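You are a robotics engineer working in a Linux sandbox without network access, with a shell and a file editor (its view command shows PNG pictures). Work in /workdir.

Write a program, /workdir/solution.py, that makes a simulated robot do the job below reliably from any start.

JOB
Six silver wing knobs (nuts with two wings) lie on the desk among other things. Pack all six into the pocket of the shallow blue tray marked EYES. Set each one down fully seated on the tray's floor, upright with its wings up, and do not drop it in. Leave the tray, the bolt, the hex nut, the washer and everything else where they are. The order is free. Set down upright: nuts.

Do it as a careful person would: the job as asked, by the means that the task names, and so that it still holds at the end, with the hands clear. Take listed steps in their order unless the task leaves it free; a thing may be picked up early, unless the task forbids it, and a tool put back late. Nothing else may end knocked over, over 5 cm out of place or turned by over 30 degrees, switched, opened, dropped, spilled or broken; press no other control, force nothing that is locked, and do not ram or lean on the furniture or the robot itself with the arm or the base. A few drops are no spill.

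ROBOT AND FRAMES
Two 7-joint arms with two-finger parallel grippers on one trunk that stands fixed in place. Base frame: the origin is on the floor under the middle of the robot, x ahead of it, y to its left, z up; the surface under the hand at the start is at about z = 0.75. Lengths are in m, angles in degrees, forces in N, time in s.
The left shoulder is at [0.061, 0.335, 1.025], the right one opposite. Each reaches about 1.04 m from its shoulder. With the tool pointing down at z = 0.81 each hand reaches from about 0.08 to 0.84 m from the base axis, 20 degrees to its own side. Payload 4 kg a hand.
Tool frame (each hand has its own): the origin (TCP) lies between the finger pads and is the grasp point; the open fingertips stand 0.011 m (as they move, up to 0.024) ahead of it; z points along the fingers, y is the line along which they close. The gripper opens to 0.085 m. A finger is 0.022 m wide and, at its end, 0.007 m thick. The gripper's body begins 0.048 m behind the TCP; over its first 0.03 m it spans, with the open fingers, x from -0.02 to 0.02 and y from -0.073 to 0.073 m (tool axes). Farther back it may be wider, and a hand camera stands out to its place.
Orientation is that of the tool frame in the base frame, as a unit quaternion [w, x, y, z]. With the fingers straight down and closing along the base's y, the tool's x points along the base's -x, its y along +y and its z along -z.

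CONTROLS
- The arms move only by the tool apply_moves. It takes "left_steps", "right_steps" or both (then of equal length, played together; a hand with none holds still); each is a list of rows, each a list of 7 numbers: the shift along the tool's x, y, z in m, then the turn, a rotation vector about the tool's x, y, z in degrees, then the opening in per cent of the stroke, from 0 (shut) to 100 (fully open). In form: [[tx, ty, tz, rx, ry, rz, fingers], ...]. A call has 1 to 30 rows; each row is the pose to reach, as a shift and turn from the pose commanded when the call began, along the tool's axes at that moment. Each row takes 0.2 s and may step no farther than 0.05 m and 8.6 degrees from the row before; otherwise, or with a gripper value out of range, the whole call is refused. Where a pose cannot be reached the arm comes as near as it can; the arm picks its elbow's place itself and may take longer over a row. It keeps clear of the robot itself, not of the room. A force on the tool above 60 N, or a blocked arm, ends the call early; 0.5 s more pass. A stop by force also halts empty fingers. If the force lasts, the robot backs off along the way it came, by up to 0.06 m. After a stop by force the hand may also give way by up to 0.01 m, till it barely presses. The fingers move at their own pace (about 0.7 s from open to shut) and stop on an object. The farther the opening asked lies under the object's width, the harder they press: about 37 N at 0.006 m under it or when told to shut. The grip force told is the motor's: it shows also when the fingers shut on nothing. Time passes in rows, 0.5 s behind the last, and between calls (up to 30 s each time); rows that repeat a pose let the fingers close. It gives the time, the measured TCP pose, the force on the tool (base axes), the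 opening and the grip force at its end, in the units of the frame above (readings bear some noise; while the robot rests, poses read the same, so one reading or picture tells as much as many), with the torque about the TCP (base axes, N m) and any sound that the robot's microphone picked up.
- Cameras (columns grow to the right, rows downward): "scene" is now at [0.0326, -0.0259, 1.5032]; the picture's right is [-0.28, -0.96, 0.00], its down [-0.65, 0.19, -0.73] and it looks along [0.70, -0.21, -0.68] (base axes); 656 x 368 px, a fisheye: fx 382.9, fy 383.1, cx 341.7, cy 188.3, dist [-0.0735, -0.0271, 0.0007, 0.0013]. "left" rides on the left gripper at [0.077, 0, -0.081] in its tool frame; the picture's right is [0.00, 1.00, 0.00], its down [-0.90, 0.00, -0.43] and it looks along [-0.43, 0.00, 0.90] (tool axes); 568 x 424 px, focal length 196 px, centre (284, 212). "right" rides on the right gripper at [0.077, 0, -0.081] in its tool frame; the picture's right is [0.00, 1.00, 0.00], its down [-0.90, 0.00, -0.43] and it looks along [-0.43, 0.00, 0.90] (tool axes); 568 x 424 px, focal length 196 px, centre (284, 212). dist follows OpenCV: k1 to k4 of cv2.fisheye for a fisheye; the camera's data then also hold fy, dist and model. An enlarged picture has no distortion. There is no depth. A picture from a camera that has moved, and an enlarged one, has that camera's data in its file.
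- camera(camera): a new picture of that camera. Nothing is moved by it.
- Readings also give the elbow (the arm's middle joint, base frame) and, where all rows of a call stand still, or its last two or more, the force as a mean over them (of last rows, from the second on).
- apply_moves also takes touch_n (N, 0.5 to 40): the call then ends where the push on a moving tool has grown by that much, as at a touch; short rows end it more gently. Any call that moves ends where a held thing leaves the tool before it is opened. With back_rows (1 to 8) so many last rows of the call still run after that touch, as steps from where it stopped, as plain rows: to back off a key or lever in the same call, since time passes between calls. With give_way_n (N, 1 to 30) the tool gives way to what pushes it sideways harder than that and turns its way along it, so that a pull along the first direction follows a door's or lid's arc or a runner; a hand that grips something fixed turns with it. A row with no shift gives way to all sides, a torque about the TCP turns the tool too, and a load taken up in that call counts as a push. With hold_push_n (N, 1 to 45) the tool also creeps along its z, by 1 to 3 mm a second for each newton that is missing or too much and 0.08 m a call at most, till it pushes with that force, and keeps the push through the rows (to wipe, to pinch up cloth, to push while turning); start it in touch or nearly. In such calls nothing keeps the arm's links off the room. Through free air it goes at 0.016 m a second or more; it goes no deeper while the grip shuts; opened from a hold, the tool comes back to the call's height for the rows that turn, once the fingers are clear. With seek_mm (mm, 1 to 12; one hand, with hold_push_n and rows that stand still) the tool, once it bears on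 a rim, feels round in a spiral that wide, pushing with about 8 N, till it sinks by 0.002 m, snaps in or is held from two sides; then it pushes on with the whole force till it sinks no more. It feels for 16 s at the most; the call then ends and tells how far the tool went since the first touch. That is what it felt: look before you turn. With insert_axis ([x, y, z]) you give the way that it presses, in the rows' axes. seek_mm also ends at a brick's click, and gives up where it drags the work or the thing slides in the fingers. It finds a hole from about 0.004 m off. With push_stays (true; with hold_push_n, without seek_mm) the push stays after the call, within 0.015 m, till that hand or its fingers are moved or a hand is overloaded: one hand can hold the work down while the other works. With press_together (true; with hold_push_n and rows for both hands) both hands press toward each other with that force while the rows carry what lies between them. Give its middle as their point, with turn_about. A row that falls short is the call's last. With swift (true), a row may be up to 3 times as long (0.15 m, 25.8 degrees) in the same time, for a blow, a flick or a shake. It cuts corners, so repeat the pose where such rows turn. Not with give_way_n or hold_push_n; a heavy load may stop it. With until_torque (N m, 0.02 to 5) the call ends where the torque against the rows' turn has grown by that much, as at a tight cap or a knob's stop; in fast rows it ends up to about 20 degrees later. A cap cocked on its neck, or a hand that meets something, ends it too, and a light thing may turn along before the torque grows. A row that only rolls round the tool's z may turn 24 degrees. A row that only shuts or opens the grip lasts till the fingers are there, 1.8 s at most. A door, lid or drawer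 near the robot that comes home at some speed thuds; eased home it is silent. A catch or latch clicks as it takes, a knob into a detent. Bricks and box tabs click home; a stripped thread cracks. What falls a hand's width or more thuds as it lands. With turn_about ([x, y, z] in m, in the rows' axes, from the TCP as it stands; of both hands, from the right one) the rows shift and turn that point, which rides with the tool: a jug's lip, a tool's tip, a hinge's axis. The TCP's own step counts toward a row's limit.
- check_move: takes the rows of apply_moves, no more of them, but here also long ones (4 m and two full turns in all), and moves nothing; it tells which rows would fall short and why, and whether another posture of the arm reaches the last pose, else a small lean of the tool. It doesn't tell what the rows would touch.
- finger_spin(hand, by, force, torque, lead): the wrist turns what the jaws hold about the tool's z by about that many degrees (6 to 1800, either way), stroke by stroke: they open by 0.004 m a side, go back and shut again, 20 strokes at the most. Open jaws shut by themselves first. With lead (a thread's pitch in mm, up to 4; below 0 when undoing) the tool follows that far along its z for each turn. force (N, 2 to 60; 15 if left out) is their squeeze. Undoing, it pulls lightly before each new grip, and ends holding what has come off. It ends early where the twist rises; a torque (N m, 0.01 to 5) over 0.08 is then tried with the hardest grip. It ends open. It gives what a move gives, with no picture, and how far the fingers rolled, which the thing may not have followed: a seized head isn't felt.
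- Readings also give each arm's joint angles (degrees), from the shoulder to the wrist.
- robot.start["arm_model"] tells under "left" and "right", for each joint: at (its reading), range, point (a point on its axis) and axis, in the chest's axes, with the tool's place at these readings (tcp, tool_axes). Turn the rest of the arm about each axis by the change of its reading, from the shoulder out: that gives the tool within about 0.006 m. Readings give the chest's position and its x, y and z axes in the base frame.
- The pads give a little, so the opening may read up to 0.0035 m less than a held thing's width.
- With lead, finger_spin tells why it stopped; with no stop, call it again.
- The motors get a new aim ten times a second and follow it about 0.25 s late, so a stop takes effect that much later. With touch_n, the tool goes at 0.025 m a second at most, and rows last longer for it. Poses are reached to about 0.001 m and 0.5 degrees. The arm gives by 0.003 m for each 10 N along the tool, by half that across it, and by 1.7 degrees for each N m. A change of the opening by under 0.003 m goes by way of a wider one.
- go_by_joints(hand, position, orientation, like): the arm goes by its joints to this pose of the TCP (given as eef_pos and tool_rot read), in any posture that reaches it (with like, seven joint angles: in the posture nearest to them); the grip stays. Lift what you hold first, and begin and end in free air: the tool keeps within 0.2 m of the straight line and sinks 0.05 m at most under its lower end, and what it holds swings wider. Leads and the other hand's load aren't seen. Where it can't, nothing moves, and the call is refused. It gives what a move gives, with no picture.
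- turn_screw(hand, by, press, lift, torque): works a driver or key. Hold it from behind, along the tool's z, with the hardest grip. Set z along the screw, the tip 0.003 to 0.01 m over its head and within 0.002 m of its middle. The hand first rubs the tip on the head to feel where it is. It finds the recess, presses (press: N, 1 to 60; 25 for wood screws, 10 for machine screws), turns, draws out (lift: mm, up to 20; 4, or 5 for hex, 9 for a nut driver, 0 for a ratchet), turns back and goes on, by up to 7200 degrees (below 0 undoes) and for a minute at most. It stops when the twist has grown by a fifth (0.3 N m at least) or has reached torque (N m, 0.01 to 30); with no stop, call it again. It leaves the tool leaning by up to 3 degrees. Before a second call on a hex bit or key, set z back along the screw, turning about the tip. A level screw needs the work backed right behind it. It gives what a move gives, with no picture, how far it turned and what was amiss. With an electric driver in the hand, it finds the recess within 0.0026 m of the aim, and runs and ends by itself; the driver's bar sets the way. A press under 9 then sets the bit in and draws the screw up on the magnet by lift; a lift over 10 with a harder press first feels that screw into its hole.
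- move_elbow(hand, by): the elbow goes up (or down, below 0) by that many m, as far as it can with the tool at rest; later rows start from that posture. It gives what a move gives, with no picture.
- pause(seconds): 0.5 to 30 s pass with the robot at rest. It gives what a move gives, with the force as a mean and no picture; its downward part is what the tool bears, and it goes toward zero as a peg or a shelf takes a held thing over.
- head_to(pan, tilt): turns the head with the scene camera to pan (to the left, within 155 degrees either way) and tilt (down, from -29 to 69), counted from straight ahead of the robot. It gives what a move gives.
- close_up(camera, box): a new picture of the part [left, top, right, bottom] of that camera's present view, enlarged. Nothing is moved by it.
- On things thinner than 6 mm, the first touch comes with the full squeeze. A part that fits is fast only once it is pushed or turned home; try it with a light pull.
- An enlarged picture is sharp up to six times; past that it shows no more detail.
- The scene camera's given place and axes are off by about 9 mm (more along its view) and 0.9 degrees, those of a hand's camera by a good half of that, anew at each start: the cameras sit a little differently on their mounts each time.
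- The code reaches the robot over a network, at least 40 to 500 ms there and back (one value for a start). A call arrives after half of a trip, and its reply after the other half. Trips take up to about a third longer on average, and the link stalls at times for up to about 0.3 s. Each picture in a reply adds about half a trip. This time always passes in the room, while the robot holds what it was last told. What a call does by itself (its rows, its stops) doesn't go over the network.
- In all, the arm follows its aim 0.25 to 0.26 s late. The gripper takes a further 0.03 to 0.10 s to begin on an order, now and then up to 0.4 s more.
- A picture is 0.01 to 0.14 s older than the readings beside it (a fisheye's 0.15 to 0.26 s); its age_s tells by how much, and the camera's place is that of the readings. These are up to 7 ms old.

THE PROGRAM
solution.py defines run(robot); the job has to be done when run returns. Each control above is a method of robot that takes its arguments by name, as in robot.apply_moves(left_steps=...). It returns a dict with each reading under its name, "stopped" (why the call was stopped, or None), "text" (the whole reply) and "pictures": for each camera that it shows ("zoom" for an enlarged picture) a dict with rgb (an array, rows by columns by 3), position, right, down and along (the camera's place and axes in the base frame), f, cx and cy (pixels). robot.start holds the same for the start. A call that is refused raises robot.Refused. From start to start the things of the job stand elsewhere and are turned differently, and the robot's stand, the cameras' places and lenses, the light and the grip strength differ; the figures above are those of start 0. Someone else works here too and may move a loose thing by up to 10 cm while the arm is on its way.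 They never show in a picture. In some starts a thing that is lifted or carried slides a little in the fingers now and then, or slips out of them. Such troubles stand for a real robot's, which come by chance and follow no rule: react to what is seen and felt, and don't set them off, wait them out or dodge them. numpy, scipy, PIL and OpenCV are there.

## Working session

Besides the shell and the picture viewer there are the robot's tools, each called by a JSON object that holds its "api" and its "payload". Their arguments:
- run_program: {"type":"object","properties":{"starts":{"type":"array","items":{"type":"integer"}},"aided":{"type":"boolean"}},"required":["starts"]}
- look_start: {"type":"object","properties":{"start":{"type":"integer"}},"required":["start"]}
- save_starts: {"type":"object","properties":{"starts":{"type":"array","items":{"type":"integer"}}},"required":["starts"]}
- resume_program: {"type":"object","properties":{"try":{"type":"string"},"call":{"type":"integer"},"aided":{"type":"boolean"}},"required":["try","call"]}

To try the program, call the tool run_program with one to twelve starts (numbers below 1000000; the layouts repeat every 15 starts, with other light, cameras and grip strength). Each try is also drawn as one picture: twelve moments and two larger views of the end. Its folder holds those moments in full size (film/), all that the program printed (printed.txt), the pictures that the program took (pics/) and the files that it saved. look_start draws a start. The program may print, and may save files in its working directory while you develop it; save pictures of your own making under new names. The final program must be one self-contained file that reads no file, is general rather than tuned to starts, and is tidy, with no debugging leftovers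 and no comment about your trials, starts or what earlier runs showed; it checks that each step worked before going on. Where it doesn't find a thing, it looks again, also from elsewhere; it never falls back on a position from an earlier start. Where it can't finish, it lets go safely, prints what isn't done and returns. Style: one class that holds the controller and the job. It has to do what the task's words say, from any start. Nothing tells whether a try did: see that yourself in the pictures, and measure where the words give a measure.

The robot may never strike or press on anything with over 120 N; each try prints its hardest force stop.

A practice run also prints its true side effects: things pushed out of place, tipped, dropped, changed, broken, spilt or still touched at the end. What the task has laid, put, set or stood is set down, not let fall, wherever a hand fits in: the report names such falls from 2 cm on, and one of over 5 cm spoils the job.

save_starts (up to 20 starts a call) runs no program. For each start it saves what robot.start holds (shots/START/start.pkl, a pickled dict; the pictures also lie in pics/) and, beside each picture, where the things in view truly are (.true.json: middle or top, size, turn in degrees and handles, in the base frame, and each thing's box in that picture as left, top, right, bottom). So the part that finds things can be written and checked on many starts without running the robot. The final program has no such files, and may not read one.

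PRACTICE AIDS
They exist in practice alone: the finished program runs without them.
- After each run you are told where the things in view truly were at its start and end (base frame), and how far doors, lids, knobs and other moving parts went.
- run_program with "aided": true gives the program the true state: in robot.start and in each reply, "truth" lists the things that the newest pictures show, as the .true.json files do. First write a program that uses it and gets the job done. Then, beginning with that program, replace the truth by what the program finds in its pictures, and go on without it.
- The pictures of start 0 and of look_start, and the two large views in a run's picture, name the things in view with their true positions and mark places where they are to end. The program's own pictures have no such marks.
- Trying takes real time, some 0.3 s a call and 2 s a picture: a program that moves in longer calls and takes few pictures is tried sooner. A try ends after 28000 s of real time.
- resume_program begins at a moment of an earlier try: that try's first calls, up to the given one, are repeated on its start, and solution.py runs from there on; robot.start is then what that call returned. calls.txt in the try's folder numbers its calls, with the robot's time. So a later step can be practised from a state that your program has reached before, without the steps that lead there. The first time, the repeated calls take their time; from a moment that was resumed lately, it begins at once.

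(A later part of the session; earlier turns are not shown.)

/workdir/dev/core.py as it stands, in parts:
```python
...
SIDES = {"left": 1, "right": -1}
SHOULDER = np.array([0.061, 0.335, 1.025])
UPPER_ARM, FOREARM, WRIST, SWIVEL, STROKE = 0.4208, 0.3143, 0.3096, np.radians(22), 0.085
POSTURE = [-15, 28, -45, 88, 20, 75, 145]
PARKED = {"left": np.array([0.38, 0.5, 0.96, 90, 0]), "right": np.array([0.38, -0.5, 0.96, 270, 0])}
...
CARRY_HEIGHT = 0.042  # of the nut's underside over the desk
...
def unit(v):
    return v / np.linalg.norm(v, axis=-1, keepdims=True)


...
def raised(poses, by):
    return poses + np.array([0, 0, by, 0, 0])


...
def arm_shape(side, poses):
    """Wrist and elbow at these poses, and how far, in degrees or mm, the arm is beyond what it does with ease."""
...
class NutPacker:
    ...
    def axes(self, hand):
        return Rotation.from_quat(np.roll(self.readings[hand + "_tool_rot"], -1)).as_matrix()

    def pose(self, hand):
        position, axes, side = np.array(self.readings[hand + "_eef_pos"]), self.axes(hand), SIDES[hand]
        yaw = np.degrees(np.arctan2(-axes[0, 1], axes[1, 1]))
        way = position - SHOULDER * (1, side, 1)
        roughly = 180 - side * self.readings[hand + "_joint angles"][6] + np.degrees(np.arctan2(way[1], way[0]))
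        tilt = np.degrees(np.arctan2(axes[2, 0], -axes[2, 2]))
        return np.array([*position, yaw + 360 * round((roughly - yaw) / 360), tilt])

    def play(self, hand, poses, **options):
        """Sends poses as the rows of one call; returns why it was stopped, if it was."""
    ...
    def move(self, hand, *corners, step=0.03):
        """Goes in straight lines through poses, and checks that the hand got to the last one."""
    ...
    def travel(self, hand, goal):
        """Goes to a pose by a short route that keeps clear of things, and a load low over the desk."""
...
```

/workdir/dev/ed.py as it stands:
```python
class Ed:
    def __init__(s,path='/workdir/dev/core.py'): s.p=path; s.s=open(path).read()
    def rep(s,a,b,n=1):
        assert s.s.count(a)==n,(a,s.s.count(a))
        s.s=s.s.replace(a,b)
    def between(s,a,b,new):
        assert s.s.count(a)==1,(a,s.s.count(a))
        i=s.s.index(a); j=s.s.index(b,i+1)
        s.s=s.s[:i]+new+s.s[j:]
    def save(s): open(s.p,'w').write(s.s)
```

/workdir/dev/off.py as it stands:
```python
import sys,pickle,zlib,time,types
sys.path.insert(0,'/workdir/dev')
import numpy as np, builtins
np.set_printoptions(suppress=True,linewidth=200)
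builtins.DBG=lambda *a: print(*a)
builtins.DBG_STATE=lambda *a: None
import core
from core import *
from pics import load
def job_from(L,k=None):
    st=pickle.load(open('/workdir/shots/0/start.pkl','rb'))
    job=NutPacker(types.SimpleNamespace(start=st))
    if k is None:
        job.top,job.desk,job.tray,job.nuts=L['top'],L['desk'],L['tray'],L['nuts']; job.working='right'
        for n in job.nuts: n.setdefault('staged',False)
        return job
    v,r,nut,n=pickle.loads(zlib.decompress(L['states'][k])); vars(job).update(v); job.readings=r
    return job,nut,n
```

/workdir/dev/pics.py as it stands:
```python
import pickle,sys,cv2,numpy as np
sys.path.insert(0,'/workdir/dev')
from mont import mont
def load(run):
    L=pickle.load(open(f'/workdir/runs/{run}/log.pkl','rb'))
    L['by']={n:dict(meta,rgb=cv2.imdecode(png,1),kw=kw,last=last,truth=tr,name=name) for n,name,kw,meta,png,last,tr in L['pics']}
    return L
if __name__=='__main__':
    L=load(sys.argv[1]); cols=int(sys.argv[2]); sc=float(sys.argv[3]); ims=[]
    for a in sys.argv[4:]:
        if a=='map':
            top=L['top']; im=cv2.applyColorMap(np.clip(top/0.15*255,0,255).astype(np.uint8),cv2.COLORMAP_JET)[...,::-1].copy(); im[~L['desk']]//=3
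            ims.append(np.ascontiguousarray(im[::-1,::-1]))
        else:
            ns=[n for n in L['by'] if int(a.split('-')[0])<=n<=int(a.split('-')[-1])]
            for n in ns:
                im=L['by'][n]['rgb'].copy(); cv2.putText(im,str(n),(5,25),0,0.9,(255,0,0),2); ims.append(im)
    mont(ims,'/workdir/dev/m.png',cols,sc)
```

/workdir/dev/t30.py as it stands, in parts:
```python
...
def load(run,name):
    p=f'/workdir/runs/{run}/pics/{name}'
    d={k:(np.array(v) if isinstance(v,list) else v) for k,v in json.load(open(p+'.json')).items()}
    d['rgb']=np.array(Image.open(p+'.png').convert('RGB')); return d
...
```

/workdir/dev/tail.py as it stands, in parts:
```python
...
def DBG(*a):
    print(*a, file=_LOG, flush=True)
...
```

```bash
cd /workdir/runs/026_start118 && n=$(grep -n "TROUBLE" dbg.txt | head -1 | cut -d: -f1); sed -n "$((n-40)),$((n+22))p" dbg.txt | grep -E "apply_moves|travel|TROUBLE|plan|set down|route" | cut -c1-250
```

```text
   travel right [  0.546  -0.336   0.82  307.814 -30.757] [  0.713   0.012   0.82  375.431 -31.   ] [[0.54, -0.25, 0.82, 347.72, -32.73], [0.59, -0.11, 0.82, 354.46, -30.41]] clear [0.008] [0.007 0.019] 1
#51 apply_moves right t=138.7 rows=14 p=[0.5826, -0.1439, 0.8172] w=0.0143 F=[0.2, -1.3, -0.6] j=[ 64  49  52 113 105 -18  32] e=[ 0.21 -0.05  1.3 ] 
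#52 apply_moves right t=142.2 rows=13 p=[0.714, 0.0097, 0.8212] w=0.0143 F=[1.2, 0.6, 0.1] j=[ 55  61  51  77 116 -36  27] e=[ 0.28 -0.03  1.23] 
  plan [ 0.5504 -0.3414  0.7596] 110 upright right hub [  0.713   0.012   0.782 375.431 -31.   ] skew 17 open 0.028 -> [  0.713   0.012   0.782 375.431 -31.   ] toll 0.0 pick 0.00 place 0.43
   travel right [  0.714   0.01    0.821 375.343 -31.054] [  0.713   0.012   0.82  375.431 -31.   ] straight clear [0.019] [0.019 0.019] 0
#54 apply_moves right t=145.6 rows=2 p=[0.7119, 0.0119, 0.8196] w=0.0143 F=[-0.9, -0.6, -0.8] j=[ 56  61  51  77 117 -36  26] e=[ 0.27 -0.03  1.22] 
#55 apply_moves right t=147.1 rows=3 p=[0.7131, 0.0127, 0.8071] w=0.0143 F=[-0.2, -0.5, -0.7] j=[ 55  62  50  77 116 -35  27] e=[ 0.28 -0.03  1.22] 
#56 apply_moves right t=148.7 rows=4 p=[0.7098, 0.0116, 0.7868] w=0.0143 F=[0.8, 0.5, -0.3] j=[ 55  64  49  78 113 -33  29] e=[ 0.28 -0.02  1.21] 
#57 apply_moves right t=150.8 rows=5 p=[0.7134, 0.012, 0.7807] w=0.0143 F=[-0.4, 0.1, -0.6] j=[ 55  64  49  77 113 -32  29] e=[ 0.29 -0.02  1.2 ] stopped in row 5 (right hand): the force on the tool changed by as much as was asked; the commanded pose
  set down -0.0009 True
#58 apply_moves right t=152.3 rows=2 p=[0.7123, 0.0121, 0.7808] w=0.0209 F=[0.8, 0.0, -0.4] j=[ 55  64  48  77 112 -32  30] e=[ 0.29 -0.02  1.2 ] 
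#59 apply_moves right t=154.4 rows=6 p=[0.714, 0.0113, 0.8406] w=0.0209 F=[-0.1, -0.1, -0.7] j=[ 56  60  53  76 118 -38  25] e=[ 0.27 -0.03  1.23] 
   travel right [  0.714   0.011   0.841 375.283 -31.024] [  0.681  -0.053   0.889 240.      0.   ] [[0.7, -0.01, 0.86, 347.24, -25.54], [0.69, -0.02, 0.86, 315.88, -15.83]] clear [0.038] [0.038 0.051] 1
#60 apply_moves right t=160.4 rows=21 p=[0.68, -0.0535, 0.8884] w=0.0209 F=[0.4, -0.8, 0.0] j=[  40   69   72   38  116  -96 -124] e=[ 0.36 -0.08  1.17] 
  plan [ 0.4516 -0.2568  0.7596] 30 upright right hub [  0.452  -0.257   0.775 210.424   0.   ] skew 0 open 0.028 -> [  0.672  -0.022   0.779 178.598   0.   ] toll 0.0 pick 0.15 place 0.46
   travel right [  0.68   -0.054   0.888 240.257   0.355] [  0.452  -0.257   0.835 210.424   0.   ] straight clear [0.039] [0.049 0.067] 0
#63 apply_moves right t=167.0 rows=10 p=[0.4513, -0.2567, 0.8344] w=0.0282 F=[-0.2, -0.9, -0.6] j=[  58   58   84  114  118  -73 -100] e=[ 0.26 -0.03  1.24] 
  plan [ 0.4494 -0.2561  0.7596] 31 upright right hub [  0.449  -0.256   0.775 210.845   0.   ] skew 0 open 0.028 -> [  0.672  -0.022   0.779 178.598   0.   ] toll 0.0 pick 0.04 place 0.46
   travel right [  0.451  -0.257   0.834 210.269  -0.111] [  0.449  -0.256   0.815 210.845   0.   ] straight clear [0.067] [0.067 0.069] 0
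#66 apply_moves right t=171.4 rows=2 p=[0.4493, -0.2549, 0.8158] w=0.0282 F=[-0.2, 0.0, 0.6] j=[ 58  59  82 116 116 -71 -98] e=[ 0.26 -0.03  1.23] 
#67 apply_moves right t=172.9 rows=3 p=[0.4501, -0.2566, 0.8046] w=0.0282 F=[1.0, -0.3, -0.5] j=[ 57  60  81 116 114 -70 -97] e=[ 0.27 -0.02  1.23] 
#68 apply_moves right t=174.5 rows=4 p=[0.4496, -0.2574, 0.786] w=0.0282 F=[-0.6, 0.2, 0.8] j=[ 56  62  79 117 111 -69 -95] e=[ 0.28 -0.02  1.21] 
#69 apply_moves right t=176.6 rows=6 p=[0.4486, -0.2545, 0.7746] w=0.0282 F=[0.6, -0.3, -0.4] j=[ 56  63  78 118 109 -67 -94] e=[ 0.28 -0.02  1.21] 
#70 apply_moves right t=177.9 rows=2 p=[0.4485, -0.2547, 0.7746] w=0.0123 F=[0.3, 0.4, 0.3] j=[ 56  63  77 118 109 -68 -94] e=[ 0.28 -0.02  1.21] 
#71 apply_moves right t=179.8 rows=5 p=[0.449, -0.2546, 0.8183] w=0.0123 F=[0.2, -0.3, 0.1] j=[ 58  59  82 116 116 -71 -98] e=[ 0.26 -0.03  1.23] 
  plan [ 0.4494 -0.2561  0.7596] 31 upright right hub [  0.449  -0.256   0.775 210.845   0.   ] skew 0 open 0.028 -> [  0.672  -0.022   0.779 178.598   0.   ] toll 0.0 pick 0.00 place 0.46
   travel right [  0.449  -0.255   0.818 210.852   0.08 ] [  0.672  -0.022   0.817 178.598   0.   ] [[0.52, -0.19, 0.82, 207.46, 1.14], [0.61, -0.07, 0.82, 187.71, -2.66]] clear [0.01] [0.069 0.017] 1
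#72 apply_moves right t=187.5 rows=21 p=[0.6507, -0.0393, 0.8165] w=0.0123 F=[0.7, -0.6, 0.0] j=[  49   81   94   51   95  -99 -175] e=[ 0.34 -0.03  1.09] 
TROUBLE the right hand did not get where it was sent: out of reach
   travel right [  0.651  -0.039   0.816 181.947  -0.915] [  0.449  -0.254   0.817 210.851   0.27 ] straight clear [0.009] [0.009 0.071] 0
#73 apply_moves right t=192.0 rows=18 p=[0.4466, -0.2547, 0.8175] w=0.0123 F=[0.7, -0.8, -0.5] j=[ 59  77 100 117 106 -93 -90] e=[0.28 0.02 1.12] 
#74 apply_moves right t=193.5 rows=3 p=[0.4483, -0.2545, 0.8054] w=0.0123 F=[-0.3, -0.5, -0.3] j=[ 58  77  99 117 105 -92 -89] e=[0.29 0.01 1.11] 
#75 apply_moves right t=195.4 rows=5 p=[0.4456, -0.2531, 0.7798] w=0.0123 F=[-0.1, 0.9, -0.2] j=[ 59  80  96 118 101 -91 -89] e=[0.29 0.02 1.09] 
#76 apply_moves right t=197.3 rows=5 p=[0.4463, -0.2544, 0.7745] w=0.0123 F=[0.0, 0.7, 0.0] j=[ 58  80  96 118 101 -90 -89] e=[0.29 0.02 1.09] stopped in row 5 (right hand): the force on the tool changed by as much as was asked; the commanded pose no
#77 apply_moves right t=198.6 rows=2 p=[0.4462, -0.2532, 0.7754] w=0.0201 F=[-0.8, -0.8, -0.2] j=[ 59  80  96 118 101 -90 -89] e=[0.29 0.02 1.09] 
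#78 apply_moves right t=200.8 rows=7 p=[0.4468, -0.2555, 0.8391] w=0.0201 F=[0.1, -1.1, -0.5] j=[ 59  74 102 116 109 -93 -91] e=[0.28 0.01 1.14] 
   travel right [  0.447  -0.256   0.839 210.851   0.442] [  0.628  -0.024   0.889 210.      0.   ] straight clear [0.067] [0.072 0.077] 0
#79 apply_moves right t=204.2 rows=10 p=[0.6275, -0.0222, 0.8876] w=0.0201 F=[0.1, -0.2, -0.1] j=[  52   73   91   51  102 -102 -149] e=[ 0.32 -0.02  1.14] 
   travel right [  0.628  -0.022   0.888 210.268  -0.242] [  0.427  -0.235   0.906 315.      0.   ] straight clear [0.077] [0.074 0.122] 0
#82 apply_moves right t=211.0 rows=15 p=[0.4256, -0.2358, 0.9056] w=0.0201 F=[0.5, -0.3, -0.3] j=[ 66  43  84 113 134 -70  -9] e=[ 0.19 -0.07  1.33] 
```

```bash
cd /workdir/runs/026_start118 && grep -E "TROUBLE" -B2 dbg.txt | cut -c1-230; tail -14 dbg.txt | cut -c1-230; python - <<'E'
import pickle
s=pickle.load(open('/workdir/shots/0/start.pkl','rb'))
for j in s['arm_model']['right']['joints'] if 'joints' in s['arm_model']['right'] else s['arm_model']['right']: print(j)
E
```

```text
   travel right [  0.449  -0.255   0.818 210.852   0.08 ] [  0.672  -0.022   0.817 178.598   0.   ] [[0.52, -0.19, 0.82, 207.46, 1.14], [0.61, -0.07, 0.82, 187.71, -2.66]] clear [0.01] [0.069 0.017] 1
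#72 apply_moves right t=187.5 rows=21 p=[0.6507, -0.0393, 0.8165] w=0.0123 F=[0.7, -0.6, 0.0] j=[  49   81   94   51   95  -99 -175] e=[ 0.34 -0.03  1.09] 
TROUBLE the right hand did not get where it was sent: out of reach
--
   travel right [  0.447  -0.253   0.815 210.27    0.311] [  0.672  -0.022   0.817 178.653   0.   ] [[0.51, -0.2, 0.82, 194.97, 0.28], [0.61, -0.11, 0.82, 177.46, 1.86]] clear [0.009] [0.078 0.017] 1
#94 apply_moves right t=238.7 rows=21 p=[0.6516, -0.0551, 0.8173] w=0.0126 F=[-0.5, -0.3, -0.6] j=[  50   82   97   56   92 -100 -175] e=[ 0.34 -0.02  1.08] 
TROUBLE the right hand did not get where it was sent: out of reach
--
   travel right [  0.582  -0.099   0.817 257.409  -0.072] [  0.672  -0.022   0.817 178.633   0.   ] [[0.62, -0.06, 0.82, 216.05, 0.81], [0.63, -0.06, 0.82, 210.04, -0.51]] clear [0.013] [0.061 0.017] 1
#116 apply_moves right t=289.5 rows=13 p=[0.6619, -0.0294, 0.818] w=0.0125 F=[0.3, -0.4, -1.0] j=[  47   83   99   46   89 -101 -175] e=[ 0.35 -0.03  1.07] 
TROUBLE the right hand did not get where it was sent: out of reach
--
#218 apply_moves right t=503.4 rows=5 p=[0.449, -0.2534, 0.7783] w=0.0277 F=[-0.5, 0.1, -0.5] j=[  56   85   96  100  113  -98 -103] e=[0.3  0.01 1.06] 
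#219 apply_moves right t=504.9 rows=2 p=[0.449, -0.2534, 0.7784] w=0.0003 F=[-0.5, -0.3, -0.3] j=[  56   85   96  100  113  -98 -103] e=[0.3  0.01 1.06] 
TROUBLE the fingers did not close on the nut as they should
--
#235 apply_moves right t=540.2 rows=13 p=[0.5638, -0.1661, 0.816] w=0.0128 F=[-1.0, 0.1, -0.6] j=[  54   74   88   83  109  -93 -133] e=[ 0.31 -0.01  1.13] 
#236 apply_moves right t=543.3 rows=12 p=[0.6543, -0.0463, 0.8157] w=0.0128 F=[1.0, -0.7, 0.2] j=[  47   83   98   49   91 -102 -176] e=[ 0.35 -0.03  1.07] 
TROUBLE the right hand did not get where it was sent: out of reach
--
#263 apply_moves right t=600.8 rows=13 p=[0.5764, -0.1762, 0.8157] w=0.0123 F=[-0.1, -0.2, 0.7] j=[  54   80   97   89   98  -96 -111] e=[0.31 0.   1.09] 
#264 apply_moves right t=603.6 rows=12 p=[0.6605, -0.0438, 0.8186] w=0.0123 F=[0.0, -0.4, -0.2] j=[  48   82   96   50   93 -100 -175] e=[ 0.35 -0.03  1.08] 
TROUBLE the right hand did not get where it was sent: out of reach
  plan [ 0.473  -0.3452  0.7596] 33 upright right hub [  0.473  -0.345   0.775 212.71    0.   ] skew 0 open 0.028 -> [  0.672  -0.022   0.779 178.622   0.   ] toll 0.0 pick 0.00 place 0.50
   travel right [  0.474  -0.345   0.818 212.773  -0.11 ] [  0.672  -0.022   0.817 178.622   0.   ] [[0.5, -0.26, 0.82, 246.26, 4.75], [0.61, -0.14, 0.82, 199.31, 0.46]] clear [0.01] [0.041 0.017] 1
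#263 apply_moves right t=600.8 rows=13 p=[0.5764, -0.1762, 0.8157] w=0.0123 F=[-0.1, -0.2, 0.7] j=[  54   80   97   89   98  -96 -111] e=[0.31 0.   1.09] 
#264 apply_moves right t=603.6 rows=12 p=[0.6605, -0.0438, 0.8186] w=0.0123 F=[0.0, -0.4, -0.2] j=[  48   82   96   50   93 -100 -175] e=[ 0.35 -0.03  1.08] 
TROUBLE the right hand did not get where it was sent: out of reach
   travel right [  0.66   -0.044   0.819 182.406   0.227] [  0.473  -0.345   0.817 212.63   -0.11 ] [[0.56, -0.16, 0.82, 133.95, 15.34], [0.49, -0.29, 0.82, 163.77, 10.19]] clear [0.011] [0.011 0.041] 1
#265 apply_moves right t=607.1 rows=14 p=[0.6497, -0.053, 0.8184] w=0.0123 F=[0.7, 0.2, -0.3] j=[  51   81   94   57   96  -97 -175] e=[ 0.33 -0.01  1.09] 
#266 apply_moves right t=608.9 rows=3 p=[0.6489, -0.0539, 0.8077] w=0.0123 F=[0.7, -1.0, 0.9] j=[  51   81   94   58   96  -96 -175] e=[ 0.33 -0.01  1.08] stopped in row 3 (right hand): the force on the tool changed by as much as 
#267 apply_moves right t=610.1 rows=2 p=[0.6489, -0.0539, 0.8077] w=0.0204 F=[-0.4, -0.4, 0.7] j=[  51   81   94   58   96  -96 -175] e=[ 0.33 -0.01  1.08] 
#268 apply_moves right t=612.4 rows=7 p=[0.6495, -0.0546, 0.8394] w=0.0204 F=[0.0, 0.1, -0.6] j=[  50   81  100   56   92 -101 -175] e=[ 0.34 -0.02  1.09] 
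   travel right [  0.65   -0.055   0.839 177.82    1.722] [  0.618   0.014   0.889 180.      0.   ] straight clear [0.033] [0.033 0.107] 0
#269 apply_moves right t=613.9 rows=4 p=[0.6482, -0.0519, 0.8406] w=0.0204 F=[0.1, -0.5, 0.2] j=[  50   82  102   56   90 -103 -176] e=[ 0.33 -0.02  1.08] 
#270 apply_moves right t=616.2 rows=7 p=[0.6482, -0.0511, 0.8408] w=0.0204 F=[-0.5, -0.1, 0.2] j=[  50   82  102   56   90 -103 -176] e=[ 0.34 -0.01  1.08] 
real 1468 cpu 162
at
range
point
axis
slides
tcp
tool_axes
```

```bash
cd /workdir/runs/026_start118 && n=$(grep -n "^#52 " dbg.txt | head -1 | cut -d: -f1); sed -n "1,${n}p" dbg.txt | grep -E "right t=|travel right|TROUBLE|plan|set down|route" | cut -c1-220 | tail -32; python - <<'E'
import pickle,numpy as np
np.set_printoptions(suppress=True,precision=4,linewidth=200)
s=pickle.load(open('/workdir/shots/0/start.pkl','rb'))
for h in ('left','right'):
  for k,v in s['arm_model'][h].items(): print(h,k,np.array(v).round(4).tolist())
E
```

```text
#2 apply_moves right t=8.5 rows=16 p=[0.3787, -0.502, 0.9603] w=0.0853 F=[-0.2, -0.2, 0.4] j=[-51  15 -28 108   8  59 109] e=[ 0.12 -0.42  1.43] 
#3 head_to right t=10.0 rows=0 p=[0.3787, -0.5015, 0.9603] w=0.0853 F=[-0.3, 0.0, 0.0] j=[-51  15 -28 108   9  59 109] e=[ 0.13 -0.42  1.43] 
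#33 apply_moves right t=80.9 rows=2 p=[0.379, -0.5005, 0.96] w=0.0428 F=[-0.2, 0.3, 0.1] j=[-51  15 -28 108   8  59 110] e=[ 0.12 -0.42  1.43] 
   travel right [  0.379  -0.5     0.96  270.162  -0.081] [  0.524  -0.098   0.879 300.     12.   ] [[0.4, -0.44, 0.96, 258.86, -1.01], [0.49, -0.19, 0.91, 288.37, 5.47]] clear [0.026] [0.131 0.056] 1
#34 apply_moves right t=85.4 rows=14 p=[0.5268, -0.0974, 0.8807] w=0.0428 F=[0.4, -0.6, -0.3] j=[  1  44 -32  83  11  60  88] e=[ 0.35 -0.33  1.33] 
   travel right [  0.527  -0.097   0.881 299.767  12.133] [  0.468  -0.391   0.957 240.     24.   ] [[0.47, -0.2, 0.91, 277.41, 11.14], [0.46, -0.29, 0.92, 252.46, 18.52]] clear [0.02] [0.054 0.04 ] 1
#37 apply_moves right t=95.6 rows=13 p=[0.467, -0.3912, 0.9546] w=0.0428 F=[0.8, -0.9, -0.8] j=[-48  21 -28 108 -18  52  93] e=[ 0.16 -0.44  1.42] 
   travel right [  0.467  -0.391   0.955 240.379  24.199] [  0.535  -0.191   0.967 180.     12.   ] [[0.49, -0.32, 0.96, 220.25, 20.13], [0.51, -0.26, 0.96, 200.13, 16.07]] clear [0.024] [0.071 0.047] 1
#39 apply_moves right t=101.1 rows=10 p=[0.5359, -0.192, 0.9671] w=0.0428 F=[-0.3, -0.3, 0.4] j=[ 30  22  16  96  -3  51 -14] e=[ 0.2  -0.25  1.42] 
  plan [ 0.5511 -0.3423  0.7596] 111 upright NONE
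  plan [ 0.5511 -0.3423  0.7596] 111 upright right hub [  0.547  -0.338   0.778 308.446 -31.   ] skew 17 open 0.028 -> [  0.713   0.012   0.782 375.431 -31.   ] toll 0.0 pick 1.36 place 0.75
   travel right [  0.536  -0.192   0.967 179.772  12.06 ] [  0.547  -0.338   0.838 308.446 -31.   ] [[0.5, -0.27, 0.88, 234.95, -1.93], [0.52, -0.31, 0.85, 310.38, -24.19]] clear [0.003] [0.044 0.003] 1
#41 apply_moves right t=111.7 rows=12 p=[0.5027, -0.2799, 0.874] w=0.0279 F=[-0.3, 1.2, 0.1] j=[10 32 -1 98 10 54 58] e=[ 0.28 -0.29  1.38] 
#42 apply_moves right t=115.0 rows=12 p=[0.5475, -0.3378, 0.8381] w=0.0279 F=[1.0, 1.5, -0.5] j=[ 23  35   9 113  51  30  68] e=[ 0.28 -0.24  1.37] 
  plan [ 0.5504 -0.3414  0.7596] 110 upright NONE
  plan [ 0.5504 -0.3414  0.7596] 110 upright right hub [  0.547  -0.337   0.778 307.482 -31.   ] skew 17 open 0.028 -> [  0.713   0.012   0.782 375.431 -31.   ] toll 0.0 pick 0.88 place 0.75
   travel right [  0.548  -0.338   0.838 308.349 -30.559] [  0.547  -0.337   0.818 307.482 -31.   ] straight clear [0.004] [0.004 0.005] 0
#45 apply_moves right t=123.5 rows=3 p=[0.5459, -0.3363, 0.8165] w=0.0279 F=[0.4, -0.7, 0.3] j=[ 25  38  12 114  54  28  63] e=[ 0.29 -0.23  1.35] 
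#46 apply_moves right t=125.0 rows=3 p=[0.5473, -0.3364, 0.804] w=0.0279 F=[0.2, -0.1, 0.3] j=[ 26  40  13 114  55  25  60] e=[ 0.31 -0.22  1.35] 
#47 apply_moves right t=126.7 rows=4 p=[0.5469, -0.3369, 0.7884] w=0.0279 F=[-0.1, 0.2, 0.0] j=[ 27  42  15 115  57  23  57] e=[ 0.31 -0.21  1.34] 
#48 apply_moves right t=128.8 rows=6 p=[0.5463, -0.3358, 0.7768] w=0.0279 F=[0.3, -0.2, -0.1] j=[ 28  44  16 115  58  22  56] e=[ 0.32 -0.2   1.33] 
#49 apply_moves right t=130.0 rows=2 p=[0.5463, -0.3354, 0.7768] w=0.0143 F=[0.2, 0.2, -0.3] j=[ 29  44  17 115  59  20  54] e=[ 0.32 -0.19  1.33] 
#50 apply_moves right t=131.9 rows=5 p=[0.546, -0.3355, 0.8198] w=0.0143 F=[-0.2, 0.4, 1.1] j=[ 24  37  10 114  54  28  64] e=[ 0.29 -0.23  1.36] 
  plan [ 0.5504 -0.3414  0.7596] 110 upright right hub [  0.547  -0.337   0.778 307.482 -31.   ] skew 17 open 0.028 -> [  0.713   0.012   0.782 375.431 -31.   ] toll 0.0 pick 0.00 place 0.75
   travel right [  0.546  -0.336   0.82  307.814 -30.757] [  0.713   0.012   0.82  375.431 -31.   ] [[0.54, -0.25, 0.82, 347.72, -32.73], [0.59, -0.11, 0.82, 354.46, -30.41]] clear [0.008] [0.007 0.019] 1
#51 apply_moves right t=138.7 rows=14 p=[0.5826, -0.1439, 0.8172] w=0.0143 F=[0.2, -1.3, -0.6] j=[ 64  49  52 113 105 -18  32] e=[ 0.21 -0.05  1.3 ] 
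#52 apply_moves right t=142.2 rows=13 p=[0.714, 0.0097, 0.8212] w=0.0143 F=[1.2, 0.6, 0.1] j=[ 55  61  51  77 116 -36  27] e=[ 0.28 -0.03  1.23] 
left at [11.57, 36.94, -27.18, 74.56, 16.75, 72.38, 140.92]
left range [[-175.0, 175.0], [-126.0, 126.0], [-175.0, 175.0], [2.0, 145.0], [-175.0, 175.0], [-117.0, 117.0], [-175.0, 175.0]]
left point [[0.06, 0.33, -0.1284], [0.0611, 0.3353, 0.0], [0.1862, 0.3162, 0.1681], [0.3067, 0.2857, 0.338], [0.4575, 0.1554, 0.2767], [0.5358, 0.0916, 0.2447], [0.5357, 0.0914, 0.0772]]
left axis [[0.0, 0.0, -1.0], [0.2005, 0.9797, 0.0], [0.5888, -0.1205, 0.7992], [0.536, 0.7983, -0.2746], [0.7399, -0.6009, -0.3025], [0.6304, 0.7762, 0.0], [0.0002, -0.0001, -1.0]]
  File "<stdin>", line 5, in <module>
numpy._core._exceptions._UFuncOutputCastingError: Cannot cast ufunc 'multiply' output from dtype('float64') to dtype('bool') with casting rule 'same_kind'
```

```bash
cd /workdir/dev && cat > t51.py <<'E'
import sys,os,re,pickle
from off import *
rows=[]
for run in sorted(os.listdir('../runs')):
    if run[:3]<'009' or not os.path.exists(f'../runs/{run}/log.pkl'): continue
    L=pickle.load(open(f'../runs/{run}/log.pkl','rb'))
    for n,h,p,q,e,w,j in L.get('poses',[]):
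        rows.append((run,n,h,p,q,e,j))
pickle.dump(rows,open('poses.pkl','wb')); print(len(rows),len({r[0] for r in rows}))
E
python t51.py; cat > t52.py <<'E'
from off import *
rows=[r for r in pickle.load(open('poses.pkl','rb')) if r[1]>6]
side=np.array([SIDES[r[2]] for r in rows]); P=np.array([r[3] for r in rows]); R=Rotation.from_quat(np.roll([r[4] for r in rows],-1,1)).as_matrix(); E=np.array([r[5] for r in rows]); J=np.array([r[6] for r in rows])
W=P-WRIST*R[:,:,2]; S=SHOULDER*np.c_[side*0+1,side,side*0+1]; span=np.linalg.norm(W-S,axis=1); way=(W-S)/span[:,None]
out=unit(np.cross((0,0,1),way)); up=np.cross(way,out)
sw=np.degrees(np.arctan2(side*((E-S)*out).sum(1),((E-S)*up).sum(1)))
alpha=np.degrees(np.arccos((FOREARM**2+span**2-UPPER_ARM**2)/(2*FOREARM*span))); gap=np.degrees(np.arccos((way*R[:,:,2]).sum(1)))-alpha
run=np.array([r[0] for r in rows])
if __name__=='__main__':
    print('swivel',np.percentile(sw[run!='026_start118'],[0,.1,1,5,25,50,75,95,99,100]).round())
    for r in np.unique(run):
        m=run==r; k=np.flatnonzero(m)[J[m,5].argmin()]
        if J[k,5]<22 or np.abs(J[m,4]).max()>75 or np.abs(J[m,6]).max()>168: print(r,rows[k][1],rows[k][2],'j',J[k].round(),'sw',sw[k].round(),'gap',gap[k].round(),'| min sw',sw[m].min().round(),'max j5',np.abs(J[m,4]).max().round(),'max j7',np.abs(J[m,6]).max().round())
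    m=run!='026_start118'; print('gap',np.percentile(gap[m],[0,.1,1,5,25,50]).round(), 'j6',np.percentile(J[m,5],[0,.1,1,5,25,50]).round())
E
python t52.py
```

```text
8913 58
swivel [-68. -66. -44. -20.  -0.  12.  26.  44.  59.  86.]
009_start30 107 right j [ 45.  46.  32. 110.  52. -21. -66.] sw -22.0 gap -12.0 | min sw -22.0 max j5 62.0 max j7 138.0
009_start32 69 right j [ 67.  42.  46. 136.  12. -24. -52.] sw -28.0 gap -23.0 | min sw -28.0 max j5 33.0 max j7 122.0
009_start34 462 right j [ 57.  19.  42. 126. -18.  17.  -3.] sw -13.0 gap 16.0 | min sw -50.0 max j5 44.0 max j7 129.0
009_start39 433 left j [ 61.  49.  40. 108.   9.   1. -58.] sw -28.0 gap 2.0 | min sw -37.0 max j5 56.0 max j7 133.0
010_start46 83 right j [-33.  35. -45. 133. 102.  27.  77.] sw 26.0 gap -5.0 | min sw 0.0 max j5 116.0 max j7 126.0
010_start53 180 right j [ 10.  40. -19. 112.  23.  32.  13.] sw 13.0 gap 30.0 | min sw -6.0 max j5 83.0 max j7 125.0
010_start55 60 right j [ -7.  41.  -9. 117.   0. -22.   9.] sw 7.0 gap -22.0 | min sw -12.0 max j5 95.0 max j7 139.0
010_start56 54 right j [ -8.  26.  -6. 127.  71.  12.  91.] sw 4.0 gap 4.0 | min sw -52.0 max j5 71.0 max j7 139.0
010_start57 159 left j [  5.  50.  -8.  89.  32.  20. 141.] sw 7.0 gap 18.0 | min sw -36.0 max j5 66.0 max j7 145.0
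010_start58 108 right j [ 28.  58. -14.  81.  80.  29.  84.] sw 13.0 gap 11.0 | min sw -16.0 max j5 80.0 max j7 116.0
011_start46 55 right j [-35.  44. -48. 124.  58.  38.  17.] sw 32.0 gap 21.0 | min sw 2.0 max j5 95.0 max j7 118.0
011_start62 37 right j [ -7.  26.  -3. 123.  16.  15. -24.] sw 2.0 gap 14.0 | min sw -6.0 max j5 38.0 max j7 118.0
011_start63 49 right j [  5.  33.   1. 125.  -2.  22. -82.] sw 0.0 gap 21.0 | min sw -17.0 max j5 69.0 max j7 121.0
011_start65 57 right j [ 19.  18.  10. 128.  29.  14. -52.] sw -3.0 gap 13.0 | min sw -17.0 max j5 73.0 max j7 128.0
011_start69 47 right j [ 15.  34.  10. 125.   4.  14. -45.] sw -5.0 gap 14.0 | min sw -14.0 max j5 35.0 max j7 134.0
012_start78 54 right j [  1.  34.  -4. 125.   7.  22. -92.] sw 3.0 gap 22.0 | min sw -8.0 max j5 72.0 max j7 120.0
012_start84 175 left j [ 49.  38.  23. 117. -10.  26. -67.] sw -13.0 gap 26.0 | min sw -33.0 max j5 81.0 max j7 113.0
014_start46 156 left j [ 11.  37.  -8. 109.  72.   9. 103.] sw 6.0 gap 3.0 | min sw 3.0 max j5 76.0 max j7 130.0
016_start75 175 right j [ 43.  46.  16. 105.  26.   2. -50.] sw -11.0 gap 2.0 | min sw -11.0 max j5 75.0 max j7 149.0
016_start84 41 right j [ 29.  36.  30. 125. -36.  18.  -6.] sw -16.0 gap 15.0 | min sw -31.0 max j5 129.0 max j7 114.0
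022_start101 65 right j [ 18.  39.  32. 131.  55. -16. 108.] sw -19.0 gap -10.0 | min sw -20.0 max j5 68.0 max j7 134.0
022_start113 236 right j [ 30.  45.   4. 100.  -8.  11.   5.] sw -1.0 gap 11.0 | min sw -7.0 max j5 68.0 max j7 129.0
023_start0 220 right j [ 44.  46.  18. 106.   3.   1. -28.] sw -11.0 gap 1.0 | min sw -13.0 max j5 36.0 max j7 161.0
023_start8 80 right j [ -2.  44. -19. 102.  22.  28.   2.] sw 15.0 gap 26.0 | min sw -36.0 max j5 79.0 max j7 136.0
024_start1 341 right j [ 26.  31.   7. 133. -13.  17.  23.] sw -3.0 gap 16.0 | min sw -68.0 max j5 65.0 max j7 166.0
024_start10 55 right j [  6.  40.  14. 121.  38. -30. -29.] sw -8.0 gap -23.0 | min sw -50.0 max j5 104.0 max j7 132.0
024_start5 69 right j [ 25.  18.  19. 128.  15.  13. -38.] sw -6.0 gap 13.0 | min sw -24.0 max j5 66.0 max j7 131.0
025_start10 60 right j [-13.  49. -11. 120.  11. -32.   9.] sw 10.0 gap -32.0 | min sw -68.0 max j5 55.0 max j7 125.0
025_start2 36 right j [ -4.  26.   3. 123.   4.  14. -11.] sw -0.0 gap 14.0 | min sw -11.0 max j5 64.0 max j7 131.0
026_start115 42 right j [ -7.  49.  -4. 120.  16. -33.   0.] sw 4.0 gap -32.0 | min sw -30.0 max j5 40.0 max j7 127.0
026_start116 78 right j [-20.  32. -36. 117.  48.  19. -34.] sw 18.0 gap 13.0 | min sw -25.0 max j5 133.0 max j7 129.0
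026_start117 41 right j [  8.  39.   1. 118.  78.  11.  74.] sw -0.0 gap 3.0 | min sw -7.0 max j5 80.0 max j7 127.0
026_start118 212 right j [  56.   87.  112.  106.  110. -111.  -91.] sw -104.0 gap 51.0 | min sw -104.0 max j5 134.0 max j7 176.0
026_start120 157 right j [ 54.  37.  14. 127.  59.  17.  50.] sw -7.0 gap 10.0 | min sw -16.0 max j5 59.0 max j7 150.0
026_start121 63 right j [-28.  39. -36. 125.  48.  30.  27.] sw 23.0 gap 20.0 | min sw 0.0 max j5 76.0 max j7 134.0
026_start122 37 right j [ -7.  26.  -2. 124.  17.  14. -25.] sw 2.0 gap 13.0 | min sw -3.0 max j5 37.0 max j7 128.0
026_start123 52 right j [ -1.  34.  -7. 125.  10.  21. -93.] sw 5.0 gap 21.0 | min sw 1.0 max j5 74.0 max j7 119.0
gap [nan nan nan nan nan nan] j6 [-33. -27.  13.  30.  47.  58.]/workdir/dev/t52.py:7: RuntimeWarning: invalid value encountered in arccos
  alpha=np.degrees(np.arccos((FOREARM**2+span**2-UPPER_ARM**2)/(2*FOREARM*span))); gap=np.degrees(np.arccos((way*R[:,:,2]).sum(1)))-alpha
```

```bash
cd /workdir/dev && cat > t53.py <<'E'
from t52 import *
along=(UPPER_ARM**2-FOREARM**2+span**2)/(2*span); across=np.sqrt(np.maximum(UPPER_ARM**2-along**2,0))
EM=S+along[:,None]*way+across[:,None]*(np.cos(SWIVEL)*up+(side*np.sin(SWIVEL))[:,None]*out)
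d=np.linalg.norm(E-EM,axis=1); flip=(J[:,5]<0)&(np.abs(J[:,4])>90)
for r in np.unique(run):
    m=run==r; k=np.flatnonzero(m)[d[m].argmax()]
    if d[k]>0.22 or flip[m].any(): print(r,rows[k][1],rows[k][2],d[k].round(2),(d[m]>0.22).sum(),(d[m]>0.28).sum(),'flip',flip[m].sum(),J[k].round(),sw[k].round(),P[k].round(2))
print(np.percentile(d,[50,75,90,95,99]).round(2)); print('neg j6',[(rows[k][0][4:],rows[k][1],J[k,4:6].round().tolist()) for k in np.flatnonzero((J[:,5]<0)&(np.abs(J[:,4])>60)&(run!='026_start118'))])
E
python t53.py 2>/dev/null
```

```text
009_start32 70 right 0.27 5 0 flip 0 [ 68.  43.  46. 136.  12. -23. -52.] -28.0 [ 0.5  -0.16  0.82]
009_start34 1289 right 0.31 19 2 flip 0 [ 96.  33.  79. 128. -18.  36. -55.] -38.0 [ 0.38 -0.21  0.9 ]
009_start39 85 right 0.3 12 5 flip 0 [ 86.  49.  53. 123.   8.  21. -96.] -37.0 [ 0.44 -0.18  0.82]
010_start46 241 right 0.23 1 0 flip 0 [-102.   61.  -86.  111.   42.   64.   62.] 67.0 [ 0.34 -0.54  0.88]
012_start75 251 left 0.24 7 0 flip 0 [ 99.  77.  63.  62. -12.  67. -93.] -60.0 [ 0.42 -0.17  0.82]
016_start84 30 right 0.24 1 0 flip 0 [ 64.  27.  70. 100. -27.  72. -78.] -31.0 [ 0.45 -0.21  0.99]
024_start1 796 right 0.32 39 6 flip 0 [ 86.  37.  76. 128. -38.  29. -17.] -40.0 [ 0.43 -0.22  0.88]
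024_start10 121 right 0.25 1 0 flip 0 [ -79.   56. -102.  107.   54.   89.   58.] 73.0 [ 0.38 -0.5   0.96]
025_start10 399 left 0.27 3 0 flip 0 [ 83.  37.  59. 112. -25.  31. -30.] -34.0 [0.47 0.09 0.88]
026_start118 212 right 0.5 98 82 flip 98 [  56.   87.  112.  106.  110. -111.  -91.] -104.0 [ 0.44 -0.25  0.84]
026_start125 8 left 0.24 1 0 flip 0 [ 77.  35.  52. 110. -10.  36. -55.] -28.0 [0.48 0.12 0.89]
[0.05 0.09 0.14 0.17 0.29]
neg j6 [('start101', 62, [68.0, -4.0]), ('start101', 63, [64.0, -7.0]), ('start101', 67, [66.0, -2.0])]
```

```bash
cd /workdir/dev && python - <<'E'
from ed import Ed
e=Ed()
e.rep('''POSTURE = [-15, 28, -45, 88, 20, 75, 145]
''','''POSTURE, POSTURE_YAW = [-15, 28, -45, 88, 20, 75, 145], {"left": 0, "right": 360}  # joint angles, and the hand's yaw
''')
e.rep('''        self.working = None  # the hand''','''        self.yaws = dict(POSTURE_YAW)  # as last commanded
        self.working = None  # the hand''')
e.between('''        position, axes, side = np.array(self.readings[hand + "_eef_pos"]), self.axes(hand), SIDES[hand]''','''    def play(self''','''        axes = self.axes(hand)
        yaw, tilt = np.degrees([np.arctan2(-axes[0, 1], axes[1, 1]), np.arctan2(axes[2, 0], -axes[2, 2])])
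        return np.array([*self.readings[hand + "_eef_pos"], yaw + 360 * round((self.yaws[hand] - yaw) / 360), tilt])

''')
e.rep('''**options)
        return self.readings["stopped"]''','''**options)
        self.yaws[hand] = poses[-1, 3]
        return self.readings["stopped"]''')
e.between('''    def clear_the_view(self):''','''    # ---------------------------------------------------------------------------------------------- planning''','''    def twisted(self, hand):
        """Whether an arm's wrist has flipped over, or its elbow has drifted far from where the plans take it to be."""
        roll, pitch = self.readings[hand + "_joint angles"][4:6]
        drift = arm_shape(SIDES[hand], self.pose(hand))[1] - self.readings[hand + "_elbow"]
        return (pitch < 0 and abs(roll) > 90) or np.linalg.norm(drift) > 0.28

    def untwist(self, hand):
        """Brings an arm into its usual posture, by its joints and high over the desk."""
        side, (x, y, _, yaw, tilt) = SIDES[hand], self.pose(hand)
        self.play(hand, np.linspace(self.pose(hand), (min(x, 0.45), y, 1.19, yaw, tilt), 16))
        DBG("UNTWIST", np.round(self.pose(hand), 3))
        if self.pose(hand)[2] < 1.15:
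            raise RuntimeError(f"the {hand} hand does not rise")
        self.readings = self.robot.go_by_joints(hand=hand, position=[0.45, side * 0.22, 1.19],
                                                orientation=[0, 0, 1, 0], like=POSTURE)
        self.yaws[hand] = POSTURE_YAW[hand]
        self.move(hand, np.array([0.4, side * 0.22, 0.96, self.yaws[hand] + side * 40, 0]))

    def clear_the_view(self):
        """Brings both arms into their usual posture and out of the head camera's view of the desk."""
        for hand, side in SIDES.items():
            if np.abs(np.subtract(self.readings[hand + "_joint angles"], POSTURE)).max() > 75:
                self.untwist(hand)
            self.move(hand, np.array([0.4, self.pose(hand)[1], 0.96, POSTURE_YAW[hand] + side * 40, 0]), PARKED[hand])

    def take_turn(self, hand):
        """Makes a hand the working one, or neither of them, and parks the other."""
        if self.working and self.twisted(self.working):
            self.untwist(self.working)
        if self.working not in (None, hand):
            self.travel(self.working, PARKED[self.working])
        self.working = hand

''')
e.rep('''                try:
                    self.travel(hand, raised(self.grip["source"], CARRY_HEIGHT))
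                except RuntimeError as trouble:
                    print("Setting the nut down here, as", trouble)
''','''                for _ in range(4):
                    try:
                        self.travel(hand, raised(self.grip["source"], CARRY_HEIGHT))
                        break
                    except RuntimeError as trouble:
                        print("On the way back,", trouble)
''')
e.save()
E
sed -n '/def recover/,/def is_packed/p' core.py; python - <<'E'
import pickle,glob,numpy as np
print({(tuple(np.round(s['left_tool_rot'],2)),tuple(np.round(s['right_tool_rot'],2))) for s in (pickle.load(open(f,'rb')) for f in glob.glob('/workdir/shots/*/start.pkl'))})
E
```

```text
    def recover(self):
        """After a failed step: puts back what is held, if anything is, and lifts the hand clear."""
        hand = self.working
        if self.grip:
            if self.readings[hand + "_grip_width"] > 0.002 and self.pose(hand)[2] > self.grip["source"][2] + 0.01:
                for _ in range(4):
                    try:
                        self.travel(hand, raised(self.grip["source"], CARRY_HEIGHT))
                        break
                    except RuntimeError as trouble:
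                        print("On the way back,", trouble)
                self.lower(hand, raised(self.pose(hand), self.grip["source"][2] - self.pose(hand)[2] - OVERSHOOT))
            self.let_go(hand)
        pose = self.pose(hand)
        self.play(hand, np.linspace(pose, raised(pose, max(DESK_Z + 0.09 - pose[2], 0)), 7))

    def is_packed(self, nut):
{((np.float64(0.0), np.float64(0.0), np.float64(1.0), np.float64(0.0)), (np.float64(0.0), np.float64(0.0), np.float64(1.0), np.float64(0.0)))}
```

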